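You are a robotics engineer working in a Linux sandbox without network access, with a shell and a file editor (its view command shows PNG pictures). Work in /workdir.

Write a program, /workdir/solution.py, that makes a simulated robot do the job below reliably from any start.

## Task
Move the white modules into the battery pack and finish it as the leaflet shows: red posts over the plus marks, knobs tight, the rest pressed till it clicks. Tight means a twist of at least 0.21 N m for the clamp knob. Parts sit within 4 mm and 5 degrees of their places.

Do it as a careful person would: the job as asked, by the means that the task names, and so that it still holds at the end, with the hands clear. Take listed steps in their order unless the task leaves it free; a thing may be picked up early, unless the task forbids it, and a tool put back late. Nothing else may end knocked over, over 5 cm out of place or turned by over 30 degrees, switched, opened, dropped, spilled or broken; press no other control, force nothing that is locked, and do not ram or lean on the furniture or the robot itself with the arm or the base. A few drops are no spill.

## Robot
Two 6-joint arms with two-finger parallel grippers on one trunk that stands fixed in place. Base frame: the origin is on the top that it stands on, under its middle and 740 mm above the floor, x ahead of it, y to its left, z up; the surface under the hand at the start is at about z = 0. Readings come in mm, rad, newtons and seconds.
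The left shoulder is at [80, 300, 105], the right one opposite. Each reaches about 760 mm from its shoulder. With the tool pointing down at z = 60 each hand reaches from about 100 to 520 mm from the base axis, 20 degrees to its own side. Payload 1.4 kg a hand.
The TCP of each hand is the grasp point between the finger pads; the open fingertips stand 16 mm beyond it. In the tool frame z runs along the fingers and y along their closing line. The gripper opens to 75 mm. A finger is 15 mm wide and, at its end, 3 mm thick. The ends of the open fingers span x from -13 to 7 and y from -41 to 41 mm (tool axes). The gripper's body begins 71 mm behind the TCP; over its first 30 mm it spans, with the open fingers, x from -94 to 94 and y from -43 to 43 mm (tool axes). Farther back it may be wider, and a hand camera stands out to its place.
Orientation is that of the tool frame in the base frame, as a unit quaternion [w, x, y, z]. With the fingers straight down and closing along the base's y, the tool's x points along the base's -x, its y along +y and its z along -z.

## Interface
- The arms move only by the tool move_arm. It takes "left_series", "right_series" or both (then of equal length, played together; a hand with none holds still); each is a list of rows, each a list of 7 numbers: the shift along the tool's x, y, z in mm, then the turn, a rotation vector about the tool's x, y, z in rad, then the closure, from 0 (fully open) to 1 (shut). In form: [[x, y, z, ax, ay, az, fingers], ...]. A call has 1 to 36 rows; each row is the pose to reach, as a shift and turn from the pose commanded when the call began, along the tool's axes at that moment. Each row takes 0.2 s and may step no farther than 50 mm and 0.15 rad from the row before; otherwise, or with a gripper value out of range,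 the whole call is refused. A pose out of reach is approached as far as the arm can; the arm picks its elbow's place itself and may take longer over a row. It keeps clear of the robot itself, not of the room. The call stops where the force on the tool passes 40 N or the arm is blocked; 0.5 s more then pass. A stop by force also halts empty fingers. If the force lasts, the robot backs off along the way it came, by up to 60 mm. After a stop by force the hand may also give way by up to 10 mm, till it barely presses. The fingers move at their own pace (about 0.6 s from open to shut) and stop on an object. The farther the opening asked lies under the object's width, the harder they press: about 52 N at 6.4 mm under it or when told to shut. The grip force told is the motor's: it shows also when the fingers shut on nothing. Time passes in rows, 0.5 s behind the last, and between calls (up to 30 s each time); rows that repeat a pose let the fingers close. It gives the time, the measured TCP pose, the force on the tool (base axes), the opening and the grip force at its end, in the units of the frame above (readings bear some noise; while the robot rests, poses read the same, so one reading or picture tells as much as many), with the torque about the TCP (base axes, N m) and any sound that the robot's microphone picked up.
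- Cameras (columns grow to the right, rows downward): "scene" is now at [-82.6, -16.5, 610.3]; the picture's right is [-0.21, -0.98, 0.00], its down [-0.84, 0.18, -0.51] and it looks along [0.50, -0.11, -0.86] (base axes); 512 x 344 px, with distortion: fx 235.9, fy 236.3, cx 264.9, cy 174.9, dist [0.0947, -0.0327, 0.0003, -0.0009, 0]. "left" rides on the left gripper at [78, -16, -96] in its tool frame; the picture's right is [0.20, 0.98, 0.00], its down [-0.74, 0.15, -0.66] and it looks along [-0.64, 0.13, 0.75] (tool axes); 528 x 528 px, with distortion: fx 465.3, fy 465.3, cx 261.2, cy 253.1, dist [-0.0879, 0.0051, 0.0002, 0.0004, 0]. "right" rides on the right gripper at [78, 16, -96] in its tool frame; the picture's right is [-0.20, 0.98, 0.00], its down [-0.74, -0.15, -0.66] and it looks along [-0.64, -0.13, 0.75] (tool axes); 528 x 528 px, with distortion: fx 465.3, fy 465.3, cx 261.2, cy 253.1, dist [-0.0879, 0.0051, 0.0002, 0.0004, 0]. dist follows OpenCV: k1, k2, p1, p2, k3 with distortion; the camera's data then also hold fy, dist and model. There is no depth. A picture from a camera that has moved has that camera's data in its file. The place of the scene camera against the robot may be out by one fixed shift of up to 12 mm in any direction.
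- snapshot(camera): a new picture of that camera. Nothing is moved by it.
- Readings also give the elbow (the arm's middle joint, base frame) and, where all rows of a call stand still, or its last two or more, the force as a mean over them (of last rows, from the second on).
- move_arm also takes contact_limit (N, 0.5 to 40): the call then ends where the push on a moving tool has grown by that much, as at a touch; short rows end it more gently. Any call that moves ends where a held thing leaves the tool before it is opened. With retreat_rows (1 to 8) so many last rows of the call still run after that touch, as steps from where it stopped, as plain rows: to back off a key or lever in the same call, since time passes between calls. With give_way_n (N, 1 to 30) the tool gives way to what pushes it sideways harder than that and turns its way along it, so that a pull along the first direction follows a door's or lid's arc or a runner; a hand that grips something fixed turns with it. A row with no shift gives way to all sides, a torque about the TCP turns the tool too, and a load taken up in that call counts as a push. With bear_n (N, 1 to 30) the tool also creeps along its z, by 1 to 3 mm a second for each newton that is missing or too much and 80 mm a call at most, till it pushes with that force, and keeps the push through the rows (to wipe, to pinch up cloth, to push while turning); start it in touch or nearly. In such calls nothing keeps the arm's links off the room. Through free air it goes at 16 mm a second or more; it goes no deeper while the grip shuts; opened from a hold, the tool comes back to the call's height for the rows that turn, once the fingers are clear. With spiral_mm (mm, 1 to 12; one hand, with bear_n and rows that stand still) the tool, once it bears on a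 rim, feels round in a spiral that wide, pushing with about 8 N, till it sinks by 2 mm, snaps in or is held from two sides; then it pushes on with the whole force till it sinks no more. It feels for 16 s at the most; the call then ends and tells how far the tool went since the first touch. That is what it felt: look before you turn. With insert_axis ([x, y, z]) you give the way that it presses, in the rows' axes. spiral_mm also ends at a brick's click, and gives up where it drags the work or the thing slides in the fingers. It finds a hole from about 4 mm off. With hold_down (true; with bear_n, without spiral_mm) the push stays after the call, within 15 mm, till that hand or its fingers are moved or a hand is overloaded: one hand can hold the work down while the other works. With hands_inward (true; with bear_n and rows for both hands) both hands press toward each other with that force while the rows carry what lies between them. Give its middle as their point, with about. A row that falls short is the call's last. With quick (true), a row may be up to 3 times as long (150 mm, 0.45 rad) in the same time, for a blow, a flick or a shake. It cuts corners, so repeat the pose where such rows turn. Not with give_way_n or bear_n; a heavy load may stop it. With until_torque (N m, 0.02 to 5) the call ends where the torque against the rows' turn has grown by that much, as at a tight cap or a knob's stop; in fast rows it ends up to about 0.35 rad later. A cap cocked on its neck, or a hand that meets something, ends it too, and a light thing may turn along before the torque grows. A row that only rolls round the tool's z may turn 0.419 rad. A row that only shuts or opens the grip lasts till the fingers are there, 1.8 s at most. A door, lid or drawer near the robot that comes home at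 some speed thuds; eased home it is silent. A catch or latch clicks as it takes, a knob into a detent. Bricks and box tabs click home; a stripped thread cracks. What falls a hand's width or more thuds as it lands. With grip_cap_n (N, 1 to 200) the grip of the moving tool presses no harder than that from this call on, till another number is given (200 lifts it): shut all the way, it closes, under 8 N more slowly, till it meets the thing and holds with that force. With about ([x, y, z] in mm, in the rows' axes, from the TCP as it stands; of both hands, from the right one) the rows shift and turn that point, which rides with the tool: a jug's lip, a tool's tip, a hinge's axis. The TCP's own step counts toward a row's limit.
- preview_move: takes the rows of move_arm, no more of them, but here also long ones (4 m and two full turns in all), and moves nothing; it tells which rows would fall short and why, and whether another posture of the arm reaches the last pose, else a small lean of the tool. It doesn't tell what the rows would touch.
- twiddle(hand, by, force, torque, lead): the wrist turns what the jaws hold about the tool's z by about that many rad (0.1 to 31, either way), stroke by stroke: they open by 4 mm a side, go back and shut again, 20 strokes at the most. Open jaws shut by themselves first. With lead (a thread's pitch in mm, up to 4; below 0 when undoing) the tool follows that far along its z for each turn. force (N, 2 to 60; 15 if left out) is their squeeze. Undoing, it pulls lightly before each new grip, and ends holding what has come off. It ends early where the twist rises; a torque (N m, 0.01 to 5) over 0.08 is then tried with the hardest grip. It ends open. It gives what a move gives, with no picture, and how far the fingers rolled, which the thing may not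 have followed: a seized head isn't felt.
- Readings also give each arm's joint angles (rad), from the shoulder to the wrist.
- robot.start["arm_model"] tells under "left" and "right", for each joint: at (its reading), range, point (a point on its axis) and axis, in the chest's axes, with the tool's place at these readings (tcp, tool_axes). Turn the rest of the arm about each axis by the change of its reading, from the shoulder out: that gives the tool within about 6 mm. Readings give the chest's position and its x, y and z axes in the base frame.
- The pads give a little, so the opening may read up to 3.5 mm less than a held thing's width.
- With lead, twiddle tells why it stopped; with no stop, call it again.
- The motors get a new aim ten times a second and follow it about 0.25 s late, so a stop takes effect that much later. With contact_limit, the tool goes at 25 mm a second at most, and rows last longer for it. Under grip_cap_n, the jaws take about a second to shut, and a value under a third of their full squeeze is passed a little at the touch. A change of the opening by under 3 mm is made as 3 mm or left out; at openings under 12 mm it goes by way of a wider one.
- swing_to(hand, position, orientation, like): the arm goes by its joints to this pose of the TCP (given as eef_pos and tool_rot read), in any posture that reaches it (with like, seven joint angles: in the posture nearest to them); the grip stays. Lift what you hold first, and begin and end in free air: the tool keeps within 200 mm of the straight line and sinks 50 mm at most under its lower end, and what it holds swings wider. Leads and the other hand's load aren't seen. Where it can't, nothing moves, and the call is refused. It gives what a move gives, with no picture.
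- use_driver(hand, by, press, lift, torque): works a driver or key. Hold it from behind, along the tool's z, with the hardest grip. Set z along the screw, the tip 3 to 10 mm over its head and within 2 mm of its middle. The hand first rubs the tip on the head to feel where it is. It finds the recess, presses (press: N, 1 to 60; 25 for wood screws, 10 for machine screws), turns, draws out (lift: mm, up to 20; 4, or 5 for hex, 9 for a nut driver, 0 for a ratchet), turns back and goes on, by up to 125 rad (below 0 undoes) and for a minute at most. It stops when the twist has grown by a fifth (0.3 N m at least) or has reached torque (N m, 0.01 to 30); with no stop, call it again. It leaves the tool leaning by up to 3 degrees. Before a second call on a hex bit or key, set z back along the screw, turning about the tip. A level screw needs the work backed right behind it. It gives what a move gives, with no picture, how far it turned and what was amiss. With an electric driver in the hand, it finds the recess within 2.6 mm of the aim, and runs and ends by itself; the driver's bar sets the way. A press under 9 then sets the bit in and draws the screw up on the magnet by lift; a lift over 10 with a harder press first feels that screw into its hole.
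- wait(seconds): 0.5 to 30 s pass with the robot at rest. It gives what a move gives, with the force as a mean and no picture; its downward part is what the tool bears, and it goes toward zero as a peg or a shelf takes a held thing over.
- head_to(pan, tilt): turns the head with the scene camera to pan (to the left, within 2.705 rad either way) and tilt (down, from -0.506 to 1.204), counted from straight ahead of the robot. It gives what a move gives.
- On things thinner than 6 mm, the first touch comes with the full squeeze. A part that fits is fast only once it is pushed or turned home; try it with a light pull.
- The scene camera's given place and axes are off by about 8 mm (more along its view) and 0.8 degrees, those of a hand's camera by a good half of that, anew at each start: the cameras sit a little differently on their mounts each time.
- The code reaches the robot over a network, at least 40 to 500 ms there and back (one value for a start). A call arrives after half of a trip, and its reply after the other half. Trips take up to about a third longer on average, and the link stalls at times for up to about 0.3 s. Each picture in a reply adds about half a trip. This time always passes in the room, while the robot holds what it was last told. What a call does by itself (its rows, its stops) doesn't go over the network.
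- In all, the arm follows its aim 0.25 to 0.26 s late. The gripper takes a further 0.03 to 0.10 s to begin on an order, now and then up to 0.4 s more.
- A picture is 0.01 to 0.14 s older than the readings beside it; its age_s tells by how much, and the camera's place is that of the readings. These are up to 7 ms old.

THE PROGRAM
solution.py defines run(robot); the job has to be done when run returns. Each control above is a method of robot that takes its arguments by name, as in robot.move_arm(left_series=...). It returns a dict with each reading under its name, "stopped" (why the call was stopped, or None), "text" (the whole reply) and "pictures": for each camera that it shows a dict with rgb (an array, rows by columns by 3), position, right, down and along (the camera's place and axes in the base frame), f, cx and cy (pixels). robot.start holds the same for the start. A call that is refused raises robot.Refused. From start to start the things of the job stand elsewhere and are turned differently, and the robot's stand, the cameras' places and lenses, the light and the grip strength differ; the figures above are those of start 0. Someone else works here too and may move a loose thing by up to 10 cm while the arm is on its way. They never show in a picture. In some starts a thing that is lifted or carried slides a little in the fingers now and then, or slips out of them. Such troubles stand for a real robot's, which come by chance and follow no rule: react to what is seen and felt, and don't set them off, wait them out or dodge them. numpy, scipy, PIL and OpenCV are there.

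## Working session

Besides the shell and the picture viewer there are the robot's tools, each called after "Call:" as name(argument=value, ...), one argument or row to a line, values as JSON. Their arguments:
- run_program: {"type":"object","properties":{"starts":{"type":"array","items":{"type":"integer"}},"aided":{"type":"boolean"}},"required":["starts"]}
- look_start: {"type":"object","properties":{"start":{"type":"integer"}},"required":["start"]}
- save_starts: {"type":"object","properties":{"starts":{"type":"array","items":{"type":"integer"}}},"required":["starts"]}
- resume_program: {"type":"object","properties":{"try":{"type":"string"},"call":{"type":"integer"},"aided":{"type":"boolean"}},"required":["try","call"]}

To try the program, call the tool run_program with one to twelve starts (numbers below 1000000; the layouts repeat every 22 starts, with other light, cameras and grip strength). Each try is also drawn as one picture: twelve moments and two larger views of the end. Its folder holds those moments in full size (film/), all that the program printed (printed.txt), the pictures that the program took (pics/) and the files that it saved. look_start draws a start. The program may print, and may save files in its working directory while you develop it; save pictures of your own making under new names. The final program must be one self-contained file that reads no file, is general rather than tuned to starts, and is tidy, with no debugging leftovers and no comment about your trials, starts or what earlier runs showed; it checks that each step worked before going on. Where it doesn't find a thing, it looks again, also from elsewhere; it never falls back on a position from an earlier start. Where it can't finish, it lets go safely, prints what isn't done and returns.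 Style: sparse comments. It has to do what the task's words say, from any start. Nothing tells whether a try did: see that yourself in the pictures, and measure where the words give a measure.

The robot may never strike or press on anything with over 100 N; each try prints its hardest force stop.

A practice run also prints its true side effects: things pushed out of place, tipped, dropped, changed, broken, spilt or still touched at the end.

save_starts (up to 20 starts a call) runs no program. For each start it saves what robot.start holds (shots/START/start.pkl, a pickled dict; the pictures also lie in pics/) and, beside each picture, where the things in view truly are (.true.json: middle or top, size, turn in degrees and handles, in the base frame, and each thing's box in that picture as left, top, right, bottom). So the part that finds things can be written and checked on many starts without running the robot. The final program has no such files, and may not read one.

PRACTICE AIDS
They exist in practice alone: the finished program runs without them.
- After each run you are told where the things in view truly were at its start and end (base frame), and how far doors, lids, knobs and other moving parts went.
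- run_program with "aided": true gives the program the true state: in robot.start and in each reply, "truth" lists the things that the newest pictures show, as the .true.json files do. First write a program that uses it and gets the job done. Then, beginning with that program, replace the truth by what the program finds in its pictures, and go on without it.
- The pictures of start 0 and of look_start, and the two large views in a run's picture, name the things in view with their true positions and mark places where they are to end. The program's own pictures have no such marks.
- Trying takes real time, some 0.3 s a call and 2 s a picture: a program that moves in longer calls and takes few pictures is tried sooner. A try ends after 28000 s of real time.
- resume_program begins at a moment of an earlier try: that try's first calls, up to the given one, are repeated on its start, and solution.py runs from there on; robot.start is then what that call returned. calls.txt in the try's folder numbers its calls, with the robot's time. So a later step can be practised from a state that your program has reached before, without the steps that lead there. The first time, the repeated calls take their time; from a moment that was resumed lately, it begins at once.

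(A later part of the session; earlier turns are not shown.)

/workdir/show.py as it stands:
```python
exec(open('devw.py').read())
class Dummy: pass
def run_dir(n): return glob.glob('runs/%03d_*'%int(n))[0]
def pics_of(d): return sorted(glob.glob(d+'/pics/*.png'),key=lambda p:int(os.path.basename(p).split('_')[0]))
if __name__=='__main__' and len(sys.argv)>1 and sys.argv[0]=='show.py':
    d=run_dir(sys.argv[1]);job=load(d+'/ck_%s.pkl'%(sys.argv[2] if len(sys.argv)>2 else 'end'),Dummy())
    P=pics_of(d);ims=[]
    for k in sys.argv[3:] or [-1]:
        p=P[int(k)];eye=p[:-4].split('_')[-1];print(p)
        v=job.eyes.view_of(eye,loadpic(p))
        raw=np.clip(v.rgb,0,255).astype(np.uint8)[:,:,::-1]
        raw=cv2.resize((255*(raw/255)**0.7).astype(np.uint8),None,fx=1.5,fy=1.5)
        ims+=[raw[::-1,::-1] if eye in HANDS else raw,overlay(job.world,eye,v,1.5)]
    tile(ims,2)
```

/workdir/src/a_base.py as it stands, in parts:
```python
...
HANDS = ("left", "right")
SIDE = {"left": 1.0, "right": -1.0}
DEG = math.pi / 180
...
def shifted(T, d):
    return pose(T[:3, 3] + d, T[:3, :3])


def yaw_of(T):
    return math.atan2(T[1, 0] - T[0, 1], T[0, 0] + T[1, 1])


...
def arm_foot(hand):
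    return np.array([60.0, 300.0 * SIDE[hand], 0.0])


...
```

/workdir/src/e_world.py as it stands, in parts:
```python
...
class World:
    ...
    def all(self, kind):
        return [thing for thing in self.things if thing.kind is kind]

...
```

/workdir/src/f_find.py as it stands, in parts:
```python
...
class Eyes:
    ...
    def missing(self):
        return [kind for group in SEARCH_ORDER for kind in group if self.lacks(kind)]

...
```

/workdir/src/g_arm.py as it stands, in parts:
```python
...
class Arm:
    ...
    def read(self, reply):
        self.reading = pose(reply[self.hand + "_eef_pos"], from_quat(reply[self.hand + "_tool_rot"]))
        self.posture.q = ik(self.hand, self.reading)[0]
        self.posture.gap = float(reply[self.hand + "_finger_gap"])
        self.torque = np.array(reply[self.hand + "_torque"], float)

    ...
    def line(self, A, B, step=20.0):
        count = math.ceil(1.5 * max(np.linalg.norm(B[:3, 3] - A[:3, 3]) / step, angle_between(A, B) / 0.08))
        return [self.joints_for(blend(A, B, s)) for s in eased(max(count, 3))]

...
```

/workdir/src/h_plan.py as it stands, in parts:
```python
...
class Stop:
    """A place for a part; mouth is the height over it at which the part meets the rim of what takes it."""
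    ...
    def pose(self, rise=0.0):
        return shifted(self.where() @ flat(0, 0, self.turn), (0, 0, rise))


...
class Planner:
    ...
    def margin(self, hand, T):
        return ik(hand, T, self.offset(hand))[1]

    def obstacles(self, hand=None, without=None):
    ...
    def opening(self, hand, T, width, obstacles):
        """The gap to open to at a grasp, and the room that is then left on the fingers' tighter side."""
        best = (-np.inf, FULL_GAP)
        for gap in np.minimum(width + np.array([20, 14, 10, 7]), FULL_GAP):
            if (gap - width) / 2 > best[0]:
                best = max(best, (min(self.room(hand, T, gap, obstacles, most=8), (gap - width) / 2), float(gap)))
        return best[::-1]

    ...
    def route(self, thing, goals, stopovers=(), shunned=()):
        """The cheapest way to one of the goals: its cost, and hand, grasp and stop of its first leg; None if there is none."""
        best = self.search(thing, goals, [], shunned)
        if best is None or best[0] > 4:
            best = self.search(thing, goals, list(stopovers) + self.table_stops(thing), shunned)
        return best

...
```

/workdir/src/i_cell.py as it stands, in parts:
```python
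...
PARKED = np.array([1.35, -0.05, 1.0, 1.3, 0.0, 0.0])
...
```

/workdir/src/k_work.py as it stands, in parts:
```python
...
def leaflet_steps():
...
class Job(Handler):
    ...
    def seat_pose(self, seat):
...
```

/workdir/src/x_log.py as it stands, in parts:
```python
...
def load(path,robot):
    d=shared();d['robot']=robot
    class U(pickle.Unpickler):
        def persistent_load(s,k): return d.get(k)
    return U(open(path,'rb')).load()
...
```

Call:
run_program(
  starts=[22,23,24,26,27,30,33,34,36,38,41],
)

```text
start 22: the program ran to its end; ended at 180 s after 57 calls; force stops 0; side effects: none; picture: runs/026_start22/film.png
truly, at the start (base frame, mm): pack chassis middle [293.0, -150.0, 42.0], turned 95.0 degrees; pack module middle [167.0, 98.0, 36.0], turned -110.0 degrees; pack module middle [284.0, 208.0, 36.0], turned -100.0 degrees; pack module middle [427.0, 112.0, 36.0], turned -103.0 degrees; pack module middle [636.0, 200.0, 36.0], turned -49.0 degrees; cooling spacer middle [449.0, -369.0, 47.0], turned -94.0 degrees; cooling spacer middle [446.0, -413.0, 47.0], turned -94.0 degrees; cooling spacer middle [443.0, -457.0, 47.0], turned -94.0 degrees; cooling spacer middle [441.0, -501.0, 47.0], turned -94.0 degrees; cooling spacer middle [438.0, -545.0, 47.0], turned -94.0 degrees; clamp frame middle [477.0, -137.0, 18.0], turned -97.0 degrees; clamp knob middle [348.0, -430.0, 15.0], turned 135.0 degrees; clamp knob middle [306.0, -609.0, 15.0], turned 11.0 degrees; busbar link middle [395.0, -650.0, 9.0], turned -166.0 degrees; busbar link middle [250.0, -429.0, 9.0], turned -180.0 degrees; busbar link middle [604.0, -516.0, 9.0], turned 148.0 degrees
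truly, at the end (base frame, mm): pack chassis middle [293.0, -150.0, 42.0], turned 95.0 degrees; pack module middle [167.0, 98.0, 36.0], turned -110.0 degrees; pack module middle [284.0, 208.0, 36.0], turned -100.0 degrees; pack module middle [427.0, 112.0, 36.0], turned -103.0 degrees; pack module middle [636.0, 200.0, 36.0], turned -49.0 degrees; cooling spacer middle [449.0, -369.0, 47.0], turned -94.0 degrees; cooling spacer middle [446.0, -413.0, 47.0], turned -94.0 degrees; cooling spacer middle [443.0, -457.0, 47.0], turned -94.0 degrees; cooling spacer middle [441.0, -501.0, 47.0], turned -94.0 degrees; cooling spacer middle [438.0, -545.0, 47.0], turned -94.0 degrees; clamp frame middle [477.0, -137.0, 18.0], turned -97.0 degrees; clamp knob middle [348.0, -430.0, 15.0], turned 135.0 degrees; busbar link middle [395.0, -650.0, 9.0], turned -166.0 degrees; busbar link middle [250.0, -429.0, 9.0], turned -180.0 degrees; busbar link middle [604.0, -516.0, 9.0], turned 148.0 degrees; cell monitor middle [255.0, 301.0, 14.0], turned 66.0 degrees
57 calls 168s {'move_arm': 56, 'head_to': 7, 'snapshot': 16}

start 23: the program ran to its end; ended at 234 s after 65 calls; force stops 0; side effects: none; picture: runs/026_start23/film.png
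truly, at the start (base frame, mm): pack chassis middle [328.0, -159.0, 42.0], turned -91.0 degrees; pack module middle [308.0, 89.0, 36.0], turned -72.0 degrees; pack module middle [315.0, 202.0, 36.0], turned -103.0 degrees; pack module middle [157.0, 26.0, 36.0], turned 47.0 degrees; pack module middle [574.0, 156.0, 36.0], turned 141.0 degrees; cooling spacer middle [486.0, -397.0, 47.0], turned -90.0 degrees; cooling spacer middle [487.0, -441.0, 47.0], turned -90.0 degrees; cooling spacer middle [487.0, -485.0, 47.0], turned -90.0 degrees; cooling spacer middle [487.0, -529.0, 47.0], turned -90.0 degrees; cooling spacer middle [488.0, -573.0, 47.0], turned -90.0 degrees; clamp frame middle [496.0, -180.0, 18.0], turned -88.0 degrees; clamp knob middle [256.0, -517.0, 15.0], turned 104.0 degrees; clamp knob middle [304.0, -583.0, 15.0], turned 18.0 degrees; busbar link middle [73.0, -580.0, 9.0], turned 31.0 degrees; busbar link middle [278.0, -421.0, 9.0], turned 32.0 degrees; busbar link middle [380.0, -435.0, 9.0], turned -118.0 degrees
truly, at the end (base frame, mm): pack chassis middle [328.0, -159.0, 42.0], turned -91.0 degrees; pack module middle [308.0, 89.0, 36.0], turned -72.0 degrees; pack module middle [315.0, 202.0, 36.0], turned -103.0 degrees; pack module middle [157.0, 26.0, 36.0], turned 47.0 degrees; pack module middle [574.0, 156.0, 36.0], turned 141.0 degrees; cooling spacer middle [486.0, -397.0, 47.0], turned -90.0 degrees; cooling spacer middle [487.0, -441.0, 47.0], turned -90.0 degrees; cooling spacer middle [487.0, -485.0, 47.0], turned -90.0 degrees; cooling spacer middle [487.0, -529.0, 47.0], turned -90.0 degrees; cooling spacer middle [488.0, -573.0, 47.0], turned -90.0 degrees; clamp knob middle [256.0, -517.0, 15.0], turned 104.0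 degrees; clamp knob middle [304.0, -583.0, 15.0], turned 18.0 degrees; busbar link middle [73.0, -580.0, 9.0], turned 31.0 degrees; busbar link middle [278.0, -421.0, 9.0], turned 32.0 degrees; busbar link middle [380.0, -435.0, 9.0], turned -118.0 degrees; terminal cap middle [362.0, -552.0, 11.0], turned -104.0 degrees
65 calls 199s {'move_arm': 74, 'head_to': 7, 'snapshot': 18}

start 24: the program ran to its end; ended at 146 s after 44 calls; force stops 0; side effects: none; picture: runs/026_start24/film.png
truly, at the start (base frame, mm): pack chassis middle [334.0, 282.0, 42.0], turned -89.0 degrees; pack module middle [278.0, 510.0, 36.0], turned -89.0 degrees; pack module middle [308.0, 598.0, 36.0], turned -85.0 degrees; pack module middle [447.0, 522.0, 36.0], turned -77.0 degrees; pack module middle [635.0, 540.0, 36.0], turned 100.0 degrees; cooling spacer middle [494.0, 23.0, 47.0], turned -94.0 degrees; cooling spacer middle [491.0, -21.0, 47.0], turned -94.0 degrees; cooling spacer middle [487.0, -65.0, 47.0], turned -94.0 degrees; cooling spacer middle [484.0, -109.0, 47.0], turned -94.0 degrees; cooling spacer middle [480.0, -153.0, 47.0], turned -94.0 degrees; clamp frame middle [512.0, 279.0, 18.0], turned -89.0 degrees; clamp knob middle [447.0, -234.0, 15.0], turned 158.0 degrees; clamp knob middle [57.0, 139.0, 15.0], turned -149.0 degrees; busbar link middle [124.0, -87.0, 9.0], turned 0.0 degrees; busbar link middle [282.0, -166.0, 9.0], turned -161.0 degrees; busbar link middle [164.0, 129.0, 9.0], turned -147.0 degrees
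truly, at the end (base frame, mm): pack chassis middle [334.0, 282.0, 42.0], turned -89.0 degrees; pack module middle [278.0, 510.0, 36.0], turned -89.0 degrees; pack module middle [308.0, 598.0, 36.0], turned -85.0 degrees; pack module middle [447.0, 522.0, 36.0], turned -77.0 degrees; cooling spacer middle [494.0, 23.0, 47.0], turned -94.0 degrees; cooling spacer middle [491.0, -21.0, 47.0], turned -94.0 degrees; cooling spacer middle [487.0, -65.0, 47.0], turned -94.0 degrees; cooling spacer middle [484.0, -109.0, 47.0], turned -94.0 degrees; cooling spacer middle [480.0, -153.0, 47.0], turned -94.0 degrees; clamp frame middle [512.0, 279.0, 18.0], turned -89.0 degrees; clamp knob middle [447.0, -234.0, 15.0], turned 158.0 degrees; clamp knob middle [57.0, 139.0, 15.0], turned -149.0 degrees; busbar link middle [124.0, -87.0, 9.0], turned 0.0 degrees; busbar link middle [282.0, -166.0, 9.0], turned -161.0 degrees; busbar link middle [164.0, 129.0, 9.0], turned -147.0 degrees; terminal cap middle [420.0, -286.0, 11.0], turned -126.0 degrees
44 calls 152s {'move_arm': 44, 'head_to': 5, 'snapshot': 13}

start 26: the program ran to its end; ended at 118 s after 36 calls; force stops 0; side effects: none; picture: runs/026_start26/film.png
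truly, at the start (base frame, mm): pack chassis middle [221.0, -51.0, 42.0], turned -88.0 degrees; pack module middle [204.0, 203.0, 36.0], turned -63.0 degrees; pack module middle [283.0, 314.0, 36.0], turned -87.0 degrees; pack module middle [377.0, 221.0, 36.0], turned -92.0 degrees; pack module middle [433.0, 311.0, 36.0], turned -95.0 degrees; cooling spacer middle [456.0, -309.0, 47.0], turned -73.0 degrees; cooling spacer middle [469.0, -351.0, 47.0], turned -73.0 degrees; cooling spacer middle [482.0, -393.0, 47.0], turned -73.0 degrees; cooling spacer middle [494.0, -435.0, 47.0], turned -73.0 degrees; cooling spacer middle [507.0, -477.0, 47.0], turned -73.0 degrees; clamp frame middle [505.0, -29.0, 18.0], turned -93.0 degrees; clamp knob middle [276.0, -309.0, 15.0], turned -169.0 degrees; busbar link middle [347.0, -381.0, 9.0], turned 28.0 degrees; busbar link middle [135.0, -476.0, 9.0], turned -29.0 degrees; busbar link middle [342.0, -555.0, 9.0], turned -132.0 degrees; terminal cap middle [373.0, -106.0, 11.0], turned 103.0 degrees
truly, at the end (base frame, mm): pack chassis middle [221.0, -51.0, 42.0], turned -88.0 degrees; pack module middle [204.0, 203.0, 36.0], turned -63.0 degrees; pack module middle [283.0, 314.0, 36.0], turned -87.0 degrees; pack module middle [377.0, 221.0, 36.0], turned -92.0 degrees; pack module middle [433.0, 311.0, 36.0], turned -95.0 degrees; cooling spacer middle [456.0, -309.0, 47.0], turned -73.0 degrees; cooling spacer middle [469.0, -351.0, 47.0], turned -73.0 degrees; cooling spacer middle [482.0, -393.0, 47.0], turned -73.0 degrees; cooling spacer middle [494.0, -435.0, 47.0], turned -73.0 degrees; cooling spacer middle [507.0, -477.0, 47.0], turned -73.0 degrees; clamp frame middle [505.0, -29.0, 18.0], turned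 -93.0 degrees; clamp knob middle [429.0, -597.0, 15.0], turned 44.0 degrees; clamp knob middle [276.0, -309.0, 15.0], turned -169.0 degrees; busbar link middle [347.0, -381.0, 9.0], turned 28.0 degrees; busbar link middle [135.0, -476.0, 9.0], turned -29.0 degrees; busbar link middle [342.0, -555.0, 9.0], turned -132.0 degrees
36 calls 142s {'move_arm': 36, 'head_to': 6, 'snapshot': 12}

start 27: the program ran to its end; ended at 132 s after 37 calls; force stops 0; side effects: none; picture: runs/026_start27/film.png
truly, at the start (base frame, mm): pack chassis middle [245.0, 0.0, 42.0], turned -79.0 degrees; pack module middle [279.0, 252.0, 36.0], turned -94.0 degrees; pack module middle [267.0, 356.0, 36.0], turned -71.0 degrees; pack module middle [479.0, 304.0, 36.0], turned -102.0 degrees; pack module middle [411.0, 406.0, 36.0], turned 94.0 degrees; cooling spacer middle [457.0, -170.0, 47.0], turned -95.0 degrees; cooling spacer middle [453.0, -214.0, 47.0], turned -95.0 degrees; cooling spacer middle [450.0, -258.0, 47.0], turned -95.0 degrees; cooling spacer middle [446.0, -302.0, 47.0], turned -95.0 degrees; cooling spacer middle [443.0, -346.0, 47.0], turned -95.0 degrees; clamp frame middle [438.0, 63.0, 18.0], turned -93.0 degrees; clamp knob middle [298.0, -434.0, 15.0], turned -175.0 degrees; clamp knob middle [434.0, -434.0, 15.0], turned -9.0 degrees; busbar link middle [329.0, -353.0, 9.0], turned -78.0 degrees; busbar link middle [175.0, -301.0, 9.0], turned -118.0 degrees; terminal cap middle [262.0, -224.0, 11.0], turned -121.0 degrees
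truly, at the end (base frame, mm): pack chassis middle [245.0, 0.0, 42.0], turned -79.0 degrees; pack module middle [279.0, 252.0, 36.0], turned -94.0 degrees; pack module middle [267.0, 356.0, 36.0], turned -71.0 degrees; pack module middle [479.0, 304.0, 36.0], turned -102.0 degrees; pack module middle [411.0, 406.0, 36.0], turned 94.0 degrees; cooling spacer middle [457.0, -170.0, 47.0], turned -95.0 degrees; cooling spacer middle [453.0, -214.0, 47.0], turned -95.0 degrees; cooling spacer middle [450.0, -258.0, 47.0], turned -95.0 degrees; cooling spacer middle [446.0, -302.0, 47.0], turned -95.0 degrees; cooling spacer middle [443.0, -346.0, 47.0], turned -95.0 degrees; clamp frame middle [438.0, 63.0, 18.0], turned -93.0 degrees; clamp knob middle [298.0, -434.0, 15.0], turned -175.0 degrees; busbar link middle [329.0, -353.0, 9.0], turned -78.0 degrees; busbar link middle [155.0, -397.0, 9.0], turned -18.0 degrees; busbar link middle [175.0, -301.0, 9.0], turned -118.0 degrees; terminal cap middle [262.0, -224.0, 11.0], turned -121.0 degrees
37 calls 149s {'move_arm': 40, 'head_to': 6, 'snapshot': 10}

start 30: the program ran to its end; ended at 220 s after 63 calls; force stops 0; side effects: none; picture: runs/026_start30/film.png
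truly, at the start (base frame, mm): pack chassis middle [277.0, -45.0, 42.0], turned -91.0 degrees; pack module middle [256.0, 189.0, 36.0], turned -87.0 degrees; pack module middle [188.0, 292.0, 36.0], turned -96.0 degrees; pack module middle [407.0, 219.0, 36.0], turned -81.0 degrees; pack module middle [540.0, 329.0, 36.0], turned 151.0 degrees; cooling spacer middle [490.0, -306.0, 47.0], turned -111.0 degrees; cooling spacer middle [474.0, -347.0, 47.0], turned -111.0 degrees; cooling spacer middle [458.0, -388.0, 47.0], turned -111.0 degrees; cooling spacer middle [441.0, -429.0, 47.0], turned -111.0 degrees; cooling spacer middle [425.0, -470.0, 47.0], turned -111.0 degrees; clamp frame middle [445.0, -27.0, 18.0], turned -89.0 degrees; clamp knob middle [110.0, -430.0, 15.0], turned 113.0 degrees; clamp knob middle [246.0, -374.0, 15.0], turned -18.0 degrees; busbar link middle [182.0, -289.0, 9.0], turned -179.0 degrees; busbar link middle [232.0, -527.0, 9.0], turned 177.0 degrees; busbar link middle [255.0, -296.0, 9.0], turned -92.0 degrees
truly, at the end (base frame, mm): pack chassis middle [277.0, -45.0, 42.0], turned -91.0 degrees; pack module middle [256.0, 189.0, 36.0], turned -87.0 degrees; pack module middle [188.0, 292.0, 36.0], turned -96.0 degrees; pack module middle [407.0, 219.0, 36.0], turned -81.0 degrees; cooling spacer middle [490.0, -306.0, 47.0], turned -111.0 degrees; cooling spacer middle [474.0, -347.0, 47.0], turned -111.0 degrees; cooling spacer middle [458.0, -388.0, 47.0], turned -111.0 degrees; cooling spacer middle [441.0, -429.0, 47.0], turned -111.0 degrees; cooling spacer middle [425.0, -470.0, 47.0], turned -111.0 degrees; clamp frame middle [445.0, -27.0, 18.0], turned -89.0 degrees; clamp knob middle [110.0, -430.0, 15.0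], turned 113.0 degrees; clamp knob middle [246.0, -374.0, 15.0], turned -18.0 degrees; busbar link middle [182.0, -289.0, 9.0], turned -179.0 degrees; busbar link middle [232.0, -527.0, 9.0], turned 177.0 degrees; busbar link middle [255.0, -296.0, 9.0], turned -92.0 degrees; terminal cap middle [138.0, -500.0, 11.0], turned -96.0 degrees
63 calls 184s {'move_arm': 73, 'head_to': 5, 'snapshot': 17}

start 33: the program ran to its end; ended at 219 s after 59 calls; force stops 0; side effects: none; picture: runs/026_start33/film.png
truly, at the start (base frame, mm): pack chassis middle [331.0, 147.0, 42.0], turned -92.0 degrees; pack module middle [173.0, 340.0, 36.0], turned -8.0 degrees; pack module middle [391.0, 443.0, 36.0], turned 123.0 degrees; pack module middle [510.0, 430.0, 36.0], turned 4.0 degrees; pack module middle [653.0, 496.0, 36.0], turned 64.0 degrees; cooling spacer middle [433.0, -137.0, 47.0], turned -126.0 degrees; cooling spacer middle [407.0, -173.0, 47.0], turned -126.0 degrees; cooling spacer middle [381.0, -208.0, 47.0], turned -126.0 degrees; cooling spacer middle [355.0, -244.0, 47.0], turned -126.0 degrees; cooling spacer middle [329.0, -279.0, 47.0], turned -126.0 degrees; clamp frame middle [504.0, 150.0, 18.0], turned -86.0 degrees; clamp knob middle [221.0, -122.0, 15.0], turned -87.0 degrees; clamp knob middle [662.0, -171.0, 15.0], turned -4.0 degrees; busbar link middle [123.0, -15.0, 9.0], turned -32.0 degrees; busbar link middle [142.0, 171.0, 9.0], turned -130.0 degrees; busbar link middle [189.0, -321.0, 9.0], turned -149.0 degrees
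truly, at the end (base frame, mm): pack chassis middle [331.0, 147.0, 42.0], turned -92.0 degrees; pack module middle [173.0, 340.0, 36.0], turned -8.0 degrees; pack module middle [391.0, 443.0, 36.0], turned 123.0 degrees; pack module middle [510.0, 430.0, 36.0], turned 4.0 degrees; pack module middle [653.0, 496.0, 36.0], turned 64.0 degrees; cooling spacer middle [433.0, -137.0, 47.0], turned -126.0 degrees; cooling spacer middle [407.0, -173.0, 47.0], turned -126.0 degrees; cooling spacer middle [381.0, -208.0, 47.0], turned -126.0 degrees; cooling spacer middle [355.0, -244.0, 47.0], turned -126.0 degrees; cooling spacer middle [329.0, -279.0, 47.0], turned -126.0 degrees; clamp frame middle [504.0, 150.0, 18.0], turned -86.0 degrees; clamp knob middle [221.0, -122.0, 15.0], turned -87.0 degrees; busbar link middle [123.0, -15.0, 9.0], turned -32.0 degrees; busbar link middle [142.0, 171.0, 9.0], turned -130.0 degrees; busbar link middle [189.0, -321.0, 9.0], turned -149.0 degrees; terminal cap middle [122.0, -113.0, 11.0], turned 57.0 degrees
59 calls 179s {'move_arm': 70, 'head_to': 6, 'snapshot': 19}

start 34: the program ran to its end; ended at 141 s after 40 calls; force stops 0; side effects: none; picture: runs/026_start34/film.png
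truly, at the start (base frame, mm): pack chassis middle [332.0, -266.0, 42.0], turned -88.0 degrees; pack module middle [286.0, 42.0, 36.0], turned -135.0 degrees; pack module middle [437.0, -9.0, 36.0], turned -96.0 degrees; pack module middle [331.0, 280.0, 36.0], turned -66.0 degrees; pack module middle [64.0, -125.0, 36.0], turned 2.0 degrees; cooling spacer middle [435.0, -496.0, 47.0], turned -97.0 degrees; cooling spacer middle [430.0, -540.0, 47.0], turned -97.0 degrees; cooling spacer middle [425.0, -583.0, 47.0], turned -97.0 degrees; cooling spacer middle [420.0, -627.0, 47.0], turned -97.0 degrees; cooling spacer middle [415.0, -671.0, 47.0], turned -97.0 degrees; clamp frame middle [500.0, -240.0, 18.0], turned -89.0 degrees; clamp knob middle [255.0, -617.0, 15.0], turned -14.0 degrees; clamp knob middle [193.0, -394.0, 15.0], turned 27.0 degrees; busbar link middle [276.0, -673.0, 9.0], turned 174.0 degrees; busbar link middle [281.0, -523.0, 9.0], turned 33.0 degrees; busbar link middle [74.0, -598.0, 9.0], turned -86.0 degrees
truly, at the end (base frame, mm): pack chassis middle [332.0, -266.0, 42.0], turned -88.0 degrees; pack module middle [286.0, 42.0, 36.0], turned -135.0 degrees; pack module middle [437.0, -9.0, 36.0], turned -96.0 degrees; pack module middle [331.0, 280.0, 36.0], turned -66.0 degrees; pack module middle [64.0, -125.0, 36.0], turned 2.0 degrees; cooling spacer middle [435.0, -496.0, 47.0], turned -97.0 degrees; cooling spacer middle [430.0, -540.0, 47.0], turned -97.0 degrees; cooling spacer middle [425.0, -583.0, 47.0], turned -97.0 degrees; cooling spacer middle [420.0, -627.0, 47.0], turned -97.0 degrees; clamp frame middle [500.0, -240.0, 18.0], turned -89.0 degrees; clamp knob middle [255.0, -617.0, 15.0], turned -14.0 degrees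; clamp knob middle [193.0, -394.0, 15.0], turned 27.0 degrees; busbar link middle [276.0, -673.0, 9.0], turned 174.0 degrees; busbar link middle [281.0, -523.0, 9.0], turned 33.0 degrees; busbar link middle [74.0, -598.0, 9.0], turned -86.0 degrees; terminal cap middle [565.0, -581.0, 11.0], turned -39.0 degrees
40 calls 152s {'move_arm': 42, 'head_to': 7, 'snapshot': 12}

start 36: the program ran to its end; ended at 169 s after 47 calls; force stops 0; side effects: none; picture: runs/026_start36/film.png
truly, at the start (base frame, mm): pack chassis middle [334.0, 279.0, 42.0], turned -88.0 degrees; pack module middle [154.0, 597.0, 36.0], turned -27.0 degrees; pack module middle [295.0, 586.0, 36.0], turned 81.0 degrees; pack module middle [429.0, 506.0, 36.0], turned -87.0 degrees; pack module middle [639.0, 540.0, 36.0], turned -1.0 degrees; cooling spacer middle [395.0, -2.0, 47.0], turned -90.0 degrees; cooling spacer middle [395.0, -46.0, 47.0], turned -90.0 degrees; cooling spacer middle [395.0, -90.0, 47.0], turned -90.0 degrees; cooling spacer middle [396.0, -134.0, 47.0], turned -90.0 degrees; cooling spacer middle [396.0, -178.0, 47.0], turned -90.0 degrees; clamp frame middle [498.0, 269.0, 18.0], turned -85.0 degrees; clamp knob middle [222.0, -172.0, 15.0], turned 58.0 degrees; clamp knob middle [383.0, -279.0, 15.0], turned 75.0 degrees; busbar link middle [290.0, -46.0, 9.0], turned -121.0 degrees; busbar link middle [72.0, 83.0, 9.0], turned -109.0 degrees; busbar link middle [162.0, -58.0, 9.0], turned 69.0 degrees
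truly, at the end (base frame, mm): pack chassis middle [334.0, 279.0, 42.0], turned -88.0 degrees; pack module middle [154.0, 597.0, 36.0], turned -27.0 degrees; pack module middle [295.0, 586.0, 36.0], turned 81.0 degrees; pack module middle [429.0, 506.0, 36.0], turned -87.0 degrees; cooling spacer middle [395.0, -2.0, 47.0], turned -90.0 degrees; cooling spacer middle [395.0, -46.0, 47.0], turned -90.0 degrees; cooling spacer middle [395.0, -90.0, 47.0], turned -90.0 degrees; cooling spacer middle [396.0, -134.0, 47.0], turned -90.0 degrees; cooling spacer middle [396.0, -178.0, 47.0], turned -90.0 degrees; clamp frame middle [498.0, 269.0, 18.0], turned -85.0 degrees; clamp knob middle [222.0, -172.0, 15.0], turned 58.0 degrees; clamp knob middle [383.0, -279.0, 15.0], turned 75.0 degrees; busbar link middle [290.0, -46.0, 9.0], turned -121.0 degrees; busbar link middle [72.0, 83.0, 9.0], turned -109.0 degrees; busbar link middle [162.0, -58.0, 9.0], turned 69.0 degrees; terminal cap middle [587.0, -114.0, 11.0], turned 114.0 degrees
47 calls 164s {'move_arm': 52, 'head_to': 6, 'snapshot': 16}

start 38: the program ran to its end; ended at 164 s after 44 calls; force stops 0; side effects: none; picture: runs/026_start38/film.png
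truly, at the start (base frame, mm): pack chassis middle [329.0, 146.0, 42.0], turned -89.0 degrees; pack module middle [223.0, 446.0, 36.0], turned 88.0 degrees; pack module middle [610.0, 609.0, 36.0], turned -158.0 degrees; pack module middle [467.0, 399.0, 36.0], turned -89.0 degrees; pack module middle [471.0, 500.0, 36.0], turned -87.0 degrees; cooling spacer middle [445.0, -76.0, 47.0], turned -98.0 degrees; cooling spacer middle [439.0, -120.0, 47.0], turned -98.0 degrees; cooling spacer middle [432.0, -164.0, 47.0], turned -98.0 degrees; cooling spacer middle [426.0, -207.0, 47.0], turned -98.0 degrees; cooling spacer middle [420.0, -251.0, 47.0], turned -98.0 degrees; clamp frame middle [509.0, 146.0, 18.0], turned -90.0 degrees; clamp knob middle [272.0, -193.0, 15.0], turned -120.0 degrees; clamp knob middle [495.0, -388.0, 15.0], turned 14.0 degrees; busbar link middle [303.0, -99.0, 9.0], turned -113.0 degrees; busbar link middle [262.0, -387.0, 9.0], turned -177.0 degrees; busbar link middle [104.0, 40.0, 9.0], turned 154.0 degrees
truly, at the end (base frame, mm): pack chassis middle [329.0, 146.0, 42.0], turned -89.0 degrees; pack module middle [223.0, 446.0, 36.0], turned 88.0 degrees; pack module middle [467.0, 399.0, 36.0], turned -89.0 degrees; cooling spacer middle [445.0, -76.0, 47.0], turned -98.0 degrees; cooling spacer middle [439.0, -120.0, 47.0], turned -98.0 degrees; cooling spacer middle [432.0, -164.0, 47.0], turned -98.0 degrees; cooling spacer middle [426.0, -207.0, 47.0], turned -98.0 degrees; cooling spacer middle [420.0, -251.0, 47.0], turned -98.0 degrees; clamp frame middle [509.0, 146.0, 18.0], turned -90.0 degrees; clamp knob middle [272.0, -193.0, 15.0], turned -120.0 degrees; clamp knob middle [495.0, -388.0, 15.0], turned 14.0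 degrees; busbar link middle [303.0, -99.0, 9.0], turned -113.0 degrees; busbar link middle [262.0, -387.0, 9.0], turned -177.0 degrees; busbar link middle [104.0, 40.0, 9.0], turned 154.0 degrees; terminal cap middle [238.0, -287.0, 11.0], turned -174.0 degrees; terminal cap middle [353.0, -354.0, 11.0], turned -13.0 degrees
44 calls 155s {'move_arm': 48, 'head_to': 7, 'snapshot': 16}

start 41: the program ran to its end; ended at 144 s after 42 calls; force stops 0; side effects: none; picture: runs/026_start41/film.png
truly, at the start (base frame, mm): pack chassis middle [227.0, 240.0, 42.0], turned -87.0 degrees; pack module middle [115.0, 504.0, 36.0], turned 86.0 degrees; pack module middle [58.0, 624.0, 36.0], turned 112.0 degrees; pack module middle [369.0, 480.0, 36.0], turned -102.0 degrees; cooling spacer middle [376.0, 18.0, 47.0], turned -95.0 degrees; cooling spacer middle [372.0, -25.0, 47.0], turned -95.0 degrees; cooling spacer middle [368.0, -69.0, 47.0], turned -95.0 degrees; cooling spacer middle [365.0, -113.0, 47.0], turned -95.0 degrees; cooling spacer middle [361.0, -157.0, 47.0], turned -95.0 degrees; clamp frame middle [388.0, 246.0, 18.0], turned -92.0 degrees; clamp knob middle [250.0, -171.0, 15.0], turned -180.0 degrees; clamp knob middle [-2.0, -99.0, 15.0], turned 113.0 degrees; busbar link middle [288.0, -287.0, 9.0], turned 46.0 degrees; busbar link middle [-9.0, 142.0, 9.0], turned 95.0 degrees; busbar link middle [212.0, -57.0, 9.0], turned -34.0 degrees; terminal cap middle [80.0, -89.0, 11.0], turned 77.0 degrees
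truly, at the end (base frame, mm): pack chassis middle [227.0, 240.0, 42.0], turned -87.0 degrees; cooling spacer middle [376.0, 18.0, 47.0], turned -95.0 degrees; cooling spacer middle [372.0, -25.0, 47.0], turned -95.0 degrees; cooling spacer middle [368.0, -69.0, 47.0], turned -95.0 degrees; cooling spacer middle [365.0, -113.0, 47.0], turned -95.0 degrees; cooling spacer middle [361.0, -157.0, 47.0], turned -95.0 degrees; clamp frame middle [388.0, 246.0, 18.0], turned -92.0 degrees; clamp knob middle [250.0, -171.0, 15.0], turned -180.0 degrees; clamp knob middle [-2.0, -99.0, 15.0], turned 113.0 degrees; busbar link middle [288.0, -287.0, 9.0], turned 46.0 degrees; busbar link middle [-9.0, 142.0, 9.0], turned 95.0 degrees; busbar link middle [212.0, -57.0, 9.0], turned -34.0 degrees; terminal cap middle [80.0, -89.0, 11.0], turned 77.0 degrees; terminal cap middle [514.0, -40.0, 11.0], turned 70.0 degrees; service plug middle [266.0, 765.0, 13.0], turned -110.0 degrees; plug stand middle [177.0, 736.0, 9.0], turned -106.0 degrees
42 calls 154s {'move_arm': 48, 'head_to': 6, 'snapshot': 13}
```

```bash
cd /workdir; export OMP_NUM_THREADS=1 OPENBLAS_NUM_THREADS=1; cat > sim.py <<'E'
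import sys
ARGS=sys.argv[1:];sys.argv=['x']
exec(open('show.py').read())
def first_ck(d): return min((p for p in glob.glob(d+'/ck_*.pkl') if 'end' not in p),key=lambda p:int(p.split('_')[-1][:-4]))
def simulate(job,verbose=False):
    W=job.world;out=[]
    for h in HANDS: W.arms[h].q=PARKED*(SIDE[h],1,1,1,1,1)
    job.steps=leaflet_steps()
    for seats in job.steps:
        kind=seats[0].kind;line=[]
        while True:
            free=[s for s in seats if not s.thing]
            loose=[t for t in W.all(kind) if t.loose]
            if not free or not loose: break
            routes=[(job.route(t,free),t) for t in loose];ok=[(r,t) for r,t in routes if r]
            if not ok:
                for _,t in routes:
                    line.append('NONE(%d,%d,%d)'%(*t.T[:2,3],yaw_of(t.T)/DEG));s=free.pop();s.thing=t;t.T=job.seat_pose(s);t.loose=False
                break
            r,t=min(ok,key=lambda o:o[0][0]);txt='%.0f'%r[0]
            for leg in range(6):
                if r is None: txt+='LOST';r=(0,0,0,Stop(lambda:job.seat_pose(free[0]),seat=free[0]))
                else: txt+=r[1][0].upper()+('%d'%(math.acos(-(t.T@r[2].T)[2,2])/DEG) if verbose else '')
                t.T=r[3].pose()
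                if r[3].seat: r[3].seat.thing=t;t.loose=False;break
                txt+='s' if r[3].base else '(%d,%d)'%tuple(t.T[:2,3]) if verbose else 't'
                r=job.route(t,free)
            else: txt+='LOOP';free[0].thing=t;t.T=job.seat_pose(free[0]);t.loose=False
            line.append(txt)
        out.append(kind.name.split()[-1][:4]+' '+' '.join(line))
    return ' | '.join(out)
DIRS=sorted(glob.glob('runs/026_*'))+['runs/025_start3','runs/025_start6','runs/025_start10']+sorted(glob.glob('runs/027_*'))
if __name__=='__main__' and ARGS:
    part=ARGS[0]
    for k,d in enumerate(DIRS):
        if (part in '01' and k%2==int(part)) or d.split('start')[-1] in ARGS and len(part)>0 and part not in '01':
            job=load(first_ck(d),Dummy());t0=time.time()
            print(d.split('start')[-1],'missing',[k.name for k in job.eyes.missing()],simulate(job,'v' in ARGS),'%.0fs'%(time.time()-t0),flush=True)
E
python sim.py 0 > s0.txt 2>&1 & python sim.py 1 > s1.txt 2>&1; wait; cat s0.txt s1.txt
```

```text
22 missing ['black cap'] modu 0R 0L 3LtR 7LtR | spac 0R 0R 0R 0R 1R | fram 1R | knob 1R 1R | link 1R 1R NONE(608,-516,147) | cap 0R | cap  | moni NONE(235,312,-112) | plug 9LtLsL 3s
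24 missing [] modu 0L 0L 3LtL 4L | spac 1L 2L 2L 4RtL 4RtL | fram 1L | knob 1L 4RtL | link 0L 1L 4RtL | cap 2R | cap 3RtL | moni 11LtLsL | plug 9LtL 6s
27 missing [] modu 0L 0L 0L 3L | spac 0R 0R 0R 1R 2R | fram 1L | knob 0R 4RtL | link 1R 4RtR NONE(173,-300,62) | cap 2R | cap 1R | moni 6LsL | plug 8LtR 5s
33 missing ['busbar link'] modu 0L 2L 2L NONE(658,493,62) | spac 1R 2R 2L 3R 3RtL | fram 1L | knob 1L NONE(663,-175,7) | link 1L 1L | cap 1R | cap 0L | moni 11LtLsL | plug 5LtR 3s
36 missing [] modu 0L 0L 0L NONE(637,544,-1) | spac 0L 1L 2L 3RtL 3RtL | fram 1L | knob 2L 4RtL | link 0L 0L 1L | cap 0L | cap 4RtL | moni NONE(461,809,155) | plug 10LtL 4s
41 missing [] modu 0L 0L 0L NONE(473,618,-139) | spac 0L 0L 1L 1R 4RtL | fram 1L | knob 4RtL 4RtL | link 1L 4RtL NONE(-6,137,94) | cap 1R | cap 0L | moni NONE(191,570,11) | plug NONE(298,752,70) 4s
6 missing ['busbar link'] modu 0L 0L 1L 4LtL | spac 1R 1R 2L 3RtL 3RtL | fram 1L | knob 0R 3RtL | link 1R 2R | cap 1L | cap 0L | moni NONE(163,603,-160) | plug 12LtLsL 2s
23 missing ['plug stand'] modu 0R 0R 3LtR NONE(581,154,140) | spac 0R 0R 1R 1R 1R | fram 1R | knob 1R 6R | link 1R 1R 1R | cap 0R | cap 0R | moni NONE(514,47,89) | plug NONE(301,305,-60) 2s
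26 missing [] modu 0L 0L 1L 4LtR | spac 0R 0R 0R 1R 1R | fram 3R | knob 1R 4RtL | link 0R 0R 1R | cap NONE(162,-279,-2) | cap 0R | moni 6LsL | plug 6LsL 4s
30 missing [] modu 0L 0L 2L 2L | spac 0R 0R 0R 1R 1R | fram 1R | knob 0R 4RtL | link 0R 1R NONE(183,-288,0) | cap 0R | cap 0R | moni 11LtLsL | plug 6LtL 7s
34 missing [] modu 0R 0R 3LtR 4RtR | spac 0R 0R 0R 1R 1R | fram 1R | knob 1R 1R | link 0R 0R 0R | cap 0R | cap NONE(557,-581,6) | moni 10LtR | plug NONE(465,76,-27) 4s
38 missing [] modu 0L 0L 1L NONE(621,602,-158) | spac 1R 2R 2L 3RtL 3RtL | fram 1L | knob 3RtL 4R | link 1L 2R 4RtL | cap 0R | cap 3RtL | moni 11LtLsL | plug 6LtR 4s
3 missing [] modu 0L 0L 3LtL 3LtR | spac 0R 0R 1R 3RtL 3RtL | fram 1L | knob 0L 2R | link 1R 1R 4RtL | cap 1R | cap 1R | moni NONE(575,374,-131) | plug 5LtL 3s
10 missing ['busbar link', 'clamp knob'] modu 0L 0L 0L 2L | spac 0R 0R 0R 0R 1R | fram 2L | knob 4RtR | link 0R 1R | cap 1R | cap 0R | moni 7LsL | plug 10LtLsL 2s
```

```bash
cd /workdir && export OMP_NUM_THREADS=1 OPENBLAS_NUM_THREADS=1; python - <<'E'
s=open('sim.py').read()
s=s.replace("for _,t in routes:\n","for _,t in routes:\n                    HOOK(job,t,free)\n")
s=s.replace("def simulate(","HOOK=lambda *a:None\ndef simulate(")
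open('sim.py','w').write(s)
E
cat > t32.py <<'E'
import sys;sys.argv=['x']
exec(open('sim.py').read())
def HOOK(job,t,free):
    P=job.planner;obs=P.obstacles(without=t);G=t.kind.grasps
    rows=[]
    for h in HANDS:
        for g in G:
            T=t.T@g.T;m=P.margin(h,T);lean=math.acos(-T[2,2])
            if m>0.0 and lean<1.2: rows.append((round(float(m),2),round(float(P.margin(h,shifted(T,(0,0,20)))),2),round(P.opening(h,T,g.width,obs)[1],1),int(lean/DEG),h[0]))
    rows.sort(key=lambda r:-min(r[0],0.1)*30-min(r[2],3))
    r=min(np.linalg.norm((t.T[:3,3]-arm_foot(h))[:2]) for h in HANDS)
    print(' ',t,t.T[:2,3].round(),'r%d'%r,len(rows),rows[:4])
for d in DIRS:
    print(d[-7:]);simulate(load(first_ck(d),Dummy()))
E
python t32.py 2>&1 | sed 's/np.float64//g'
```

```text
start22
  busbar link [ 609. -517.] r590 2 [(0.04, -0.04, (6.1), 30, 'r'), (0.3, 0.28, (-0.0), 40, 'r')]
  cell monitor [236. 313.] r176 14 [(0.55, 0.62, (5.3), 18, 'l'), (0.63, 0.67, (5.7), 12, 'l'), (0.69, 0.6, (6.3), 6, 'l'), (0.61, 0.53, (6.9), 1, 'l')]
start23
  module [582. 155.] r541 6 [(0.04, -0.05, (-9.5), 40, 'l'), (0.16, 0.11, (-13.2), 50, 'l'), (0.14, 0.09, (-13.2), 30, 'l'), (0.03, -0.06, (-11.4), 20, 'l')]
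  cell monitor [515.  47.] r520 18 [(0.17, 0.12, (-7.5), 12, 'l'), (0.6, 0.58, (-8.8), 42, 'l'), (0.54, 0.51, (-8.8), 36, 'l'), (0.46, 0.44, (-8.8), 30, 'l')]
  service plug [301. 306.] r241 16 [(0.64, 0.56, (1.2), 5, 'l'), (0.54, 0.46, (1.2), 5, 'l'), (0.44, 0.36, (0.7), 9, 'l'), (0.74, 0.65, (0.6), 10, 'l')]
start24
start26
  red cap [ 163. -280.] r104 67 [(0.43, 0.33, (-6.2), 23, 'r'), (0.39, 0.29, (-6.6), 35, 'r'), (0.45, 0.35, (-11.0), 11, 'r'), (0.33, 0.24, (-11.9), 35, 'r')]
start27
  busbar link [ 173. -300.] r113 15 [(0.42, 0.33, (-4.9), 30, 'r'), (0.47, 0.37, (-5.4), 20, 'r'), (0.36, 0.28, (-7.6), 40, 'r'), (0.5, 0.41, (-9.3), 10, 'r')]
start30
  busbar link [ 183. -288.] r123 9 [(0.25, 0.18, (-2.9), 40, 'r'), (0.44, 0.35, (-3.5), 20, 'r'), (0.35, 0.27, (-3.9), 30, 'r'), (0.52, 0.43, (-13.6), 10, 'r')]
start33
  module [659. 493.] r629 0 []
  clamp knob [ 663. -175.] r616 1 [(0.03, -0.05, 8, 36, 'r')]
start34
  black cap [ 557. -581.] r571 3 [(0.27, 0.24, (-0.3), 36, 'r'), (0.31, 0.28, (-0.4), 36, 'r'), (0.21, 0.17, (-0.5), 36, 'r')]
  service plug [466.  77.] r463 37 [(0.25, 0.21, (3.4), 1, 'l'), (0.25, 0.22, (3.1), 4, 'l'), (0.23, 0.19, (3.1), 4, 'l'), (0.22, 0.19, (3.4), 1, 'l')]
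start36
  module [638. 544.] r627 0 []
  cell monitor [461. 809.] r648 6 [(0.03, -0.05, (-3.2), 35, 'l'), (0.21, 0.18, (-11.7), 41, 'l'), (0.33, 0.3, (-20.3), 47, 'l'), (0.42, 0.4, (-28.2), 53, 'l')]
start38
  module [622. 602.] r637 0 []
start41
  module [473. 619.] r521 0 []
  busbar link [ -6. 138.] r175 14 [(0.56, 0.47, (-0.5), 0, 'l'), (0.56, 0.56, (-11.8), 10, 'l'), (0.15, 0.1, (-12.4), 0, 'r'), (0.24, 0.3, (-17.4), 40, 'l')]
  cell monitor [191. 571.] r300 9 [(0.57, 0.5, (3.1), 5, 'l'), (0.46, 0.39, (3.5), 1, 'l'), (0.35, 0.28, (3.0), 6, 'l'), (0.68, 0.61, (2.6), 11, 'l')]
  service plug [299. 753.] r511 1 [(0.01, -0.15, (0.8), 13, 'l')]
_start3
  cell monitor [575. 374.] r520 2 [(0.17, 0.13, (-5.8), 29, 'l'), (0.03, -0.06, (-14.3), 23, 'l')]
_start6
  cell monitor [164. 603.] r320 23 [(0.71, 0.68, (2.5), 2, 'l'), (0.66, 0.61, (2.3), 3, 'l'), (0.75, 0.72, (1.9), 8, 'l'), (0.59, 0.52, (1.8), 9, 'l')]
start10
```

```bash
cd /workdir && cat t28.py exp2.py; ls runs | tr '\n' ' '
```

```text
import pickle,re
exec(open('solution.py').read())
o=pickle.load(open('runs/024_start17/probe.pkl','rb'))
hand='left';rows=[]
parts=[Shape([s]) for s in TRUNK.solids]
names=['disc','block','mast','rplate','rfoot','lplate','lfoot']
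for q,t in o:
    fr=chain(hand,q)
    m=re.search(r'fall short: row ([\d, ]+) \((.*?)\)$',t.split('\n')[0])
    last=bool(m and m.group(1).strip().endswith('7'))
    first=m and m.group(1).strip()
    sh=list(zip(LINKS,fr))[2:]+[(CASING,fr[-1]),(fingers_shape(52),fr[-1])]
    G=np.array([[gap_between(s,F,p,np.eye(4),90) for p in parts+[]]+[gap_between(s,F,LINKS[0],fr[0],90),gap_between(s,F,LINKS[1],fr[1],90) if k>1 else 90] for k,(s,F) in enumerate(sh)])
    i,j=np.unravel_index(G.argmin(),G.shape)
    rows.append((j,i,G.min(),last,first,m and m.group(2)[:75],fr[-1][:3,3],G))
names+=['l0','l1'];ln=['fore','wr1','wr2','roll','casing','fingers']
for j in range(9):
  for i in range(6):
    R=[r for r in rows if r[0]==j and r[1]==i]
    if R: print(names[j],ln[i],'bad',sorted(round(r[2]) for r in R if r[3] and r[4] in('7','6, 7')),'ok',sorted(round(r[2]) for r in R if not r[3]))
import re
rng=np.random.default_rng(1)
job.lift_clear();job.park('right');job.park('left')
hand='left';arm=job.arms[hand]
job.go(hand,np.array([-0.9,0.1,1.3,1.3,0,0.]))
C=arm.command;out=[]
def row(T):
    D=inv(C)@T;return [*D[:3,3].tolist(),*rotvec(D[:3,:3]).tolist(),0.3]
n=0
while n<420:
    p=np.array([rng.uniform(20,260),rng.uniform(-60,420),rng.uniform(20,110)])
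    b=math.atan2(p[1]-300,p[0]-60)
    T=pose(p,rz(rng.uniform(-3.2,3.2))@ry(rng.uniform(0,1.0)**1.5)@rz(0)@np.eye(3))
    T=pose(p,rot(np.append(rng.normal(size=2)*0.4,0))@down(b+rng.uniform(-1.9,1.9)))
    q,m=ik(hand,T)
    if m<0.1: continue
    fr=chain(hand,q)
    g=min(gap_between(s,F,TRUNK,np.eye(4),150) for s,F in list(zip(LINKS,fr))[2:]+[(CASING,fr[-1]),(fingers_shape(50),fr[-1])])
    if g>45 or g<-15: continue
    q0=ik(hand,C)[0]
    up=job.planner.raised(hand,q,260)
    qs=[q0+s*(up-q0) for s in (0.33,0.66,1)]+[up+s*(q-up) for s in (0.4,0.7,0.85,1)]
    try: r=robot.robot.preview_move(left_series=[row(fk(hand,x)) for x in qs])
    except robot.Refused as e: print(e);continue
    out.append((q,r['text']));n+=1
pickle.dump(out,open('probe.pkl','wb'))
002_start1 003_start0 004_start0 005_start10 005_start17 005_start3 005_start5 006_start5 007_start0 008_start0 009_start0 010_start17 010_start5 011_start17 012_start17 013_start17 014_start17 015_start17 016_start17 017_start17 018_start17 019_start17 020_start17 021_start17 022_start17 023_start17 024_start17 025_start0 025_start10 025_start3 025_start6 026_start22 026_start23 026_start24 026_start26 026_start27 026_start30 026_start33 026_start34 026_start36 026_start38 026_start41 
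```

```bash
cd /workdir && export OMP_NUM_THREADS=1 OPENBLAS_NUM_THREADS=1; python t28.py | cut -c1-420; python - <<'E'
import pickle,collections,re
o=pickle.load(open('/workdir/runs/024_start17/probe.pkl','rb'))
c=collections.Counter(re.sub(r'[\d.]+','N',t)[:260] for q,t in o)
for k,v in c.most_common(12): print(v,k)
E
```

```text
disc fingers bad [3] ok [4, 6, 10, 16, 18, 29, 40, 42]
block wr1 bad [-4] ok [-4]
block casing bad [-10, -4, -4, -2, 1, 3, 3, 4, 8, 10, 13] ok [-15, -12, -8, -7, -1, -1, 1, 2, 2, 2, 3, 5, 5, 6, 9, 10, 10, 11, 12, 12, 14, 16, 17, 18, 18, 18, 19, 20, 23, 25, 27, 28, 29, 31, 32, 33, 36, 36, 37, 38, 42, 63]
block fingers bad [6] ok [7, 7, 11, 14, 15, 15, 17, 17, 17, 18, 18, 20, 22, 26, 37, 39]
mast wr1 bad [] ok [29]
mast casing bad [] ok [1, 5, 14, 28, 33, 34, 35, 36, 39, 41, 43, 45, 45, 50, 50]
mast fingers bad [-3, 3, 6, 7, 9] ok [13, 14, 25, 30, 34, 36, 39, 65]
lplate casing bad [5] ok [14, 17, 22, 32]
lplate fingers bad [6, 14] ok [6, 40, 62]
lfoot casing bad [] ok [-4, 2, 3, 8, 8, 13, 19, 19, 21, 24, 25, 26, 28, 29, 30, 30, 31, 32, 34, 36, 37, 37, 39, 41, 43]
lfoot fingers bad [] ok [44]
l0 roll bad [] ok [8, 17, 18, 19]
l0 casing bad [-6, -6, -4, 6, 13] ok [-28, -23, -13, -11, -10, -10, -8, -8, -6, -6, -5, -4, -2, -2, -1, 0, 1, 1, 1, 1, 1, 1, 2, 3, 3, 4, 4, 4, 4, 5, 5, 5, 6, 6, 6, 7, 7, 7, 7, 8, 8, 9, 9, 9, 12, 12, 13, 13, 14, 14, 14, 15, 16, 18, 19, 20, 20, 21, 21, 21, 22, 22, 23, 23, 24, 24, 24, 25, 25, 25, 26, 26, 26, 27, 27, 28, 29, 30, 31, 38, 61, 72]
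l0 fingers bad [-9] ok [10]
l1 casing bad [-18, -17, -17, -16, -15, -11, -10, -9, -2, 8, 13, 24, 24] ok [-29, -19, -18, -15, -14, -12, -12, -12, -12, -11, -10, -10, -10, -9, -8, -8, -7, -7, -7, -6, -6, -6, -4, -3, -3, -3, -3, -2, -1, 0, 0, 0, 1, 2, 4, 4, 4, 4, 6, 6, 6, 6, 7, 8, 9, 9, 9, 9, 10, 10, 11, 12, 12, 13, 14, 14, 15, 15, 16, 16, 16, 17, 17, 17, 18, 18, 21, 23, 23, 24, 24, 25, 25, 26, 26, 26, 26, 27, 27, 27, 30, 30, 30, 31, 32, 33, 37, 3
l1 fingers bad [] ok [23, 33]
216 every row is in reach
41 left hand would fall short: row N (row N: joint N at its end (N is at the shoulder); short by N mm and N rad; another posture of the arm reaches the last pose)
20 left hand would fall short: row N (row N: the arm can't take that pose from this posture; short by N mm and N rad; another posture of the arm reaches the last pose)
18 left hand would fall short: row N, N, N, N, N (row N: the arm would meet the robot's body; short by N mm and N rad; no clear posture reaches the last pose from here)
12 left hand would fall short: row N, N (row N: the arm can't take that pose from this posture; short by N mm and N rad; another posture of the arm reaches the last pose)
10 left hand would fall short: row N (row N: the arm would meet the robot's body; short by N mm and N rad; no clear posture reaches the last pose from here; it does with the tool turned by [N, N, -N] rad about the base axes)
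9 left hand would fall short: row N, N (row N: joint N at its end (N is at the shoulder); short by N mm and N rad; another posture of the arm reaches the last pose)
6 left hand would fall short: row N, N (row N: the arm would meet the robot's body; short by N mm and N rad; no clear posture reaches the last pose from here)
5 left hand would fall short: row N, N, N (row N: the arm would meet the robot's body; short by N mm and N rad; no clear posture reaches the last pose from here; it does with the tool turned by [-N, N, N] rad about the base axes)
4 left hand would fall short: row N, N, N, N (row N: the arm would meet the robot's body; short by N mm and N rad; no clear posture reaches the last pose from here; it does with the tool turned by [-N, N, -N] rad about the base axes)
4 left hand would fall short: row N, N, N (row N: the arm would meet the robot's body; short by N mm and N rad; no clear posture reaches the last pose from here; it does with the tool turned by [-N, N, -N] rad about the base axes)
4 left hand would fall short: row N, N (row N: the arm would meet the robot's body; short by N mm and N rad; no clear posture reaches the last pose from here; it does with the tool turned by [-N, N, N] rad about the base axes)
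```

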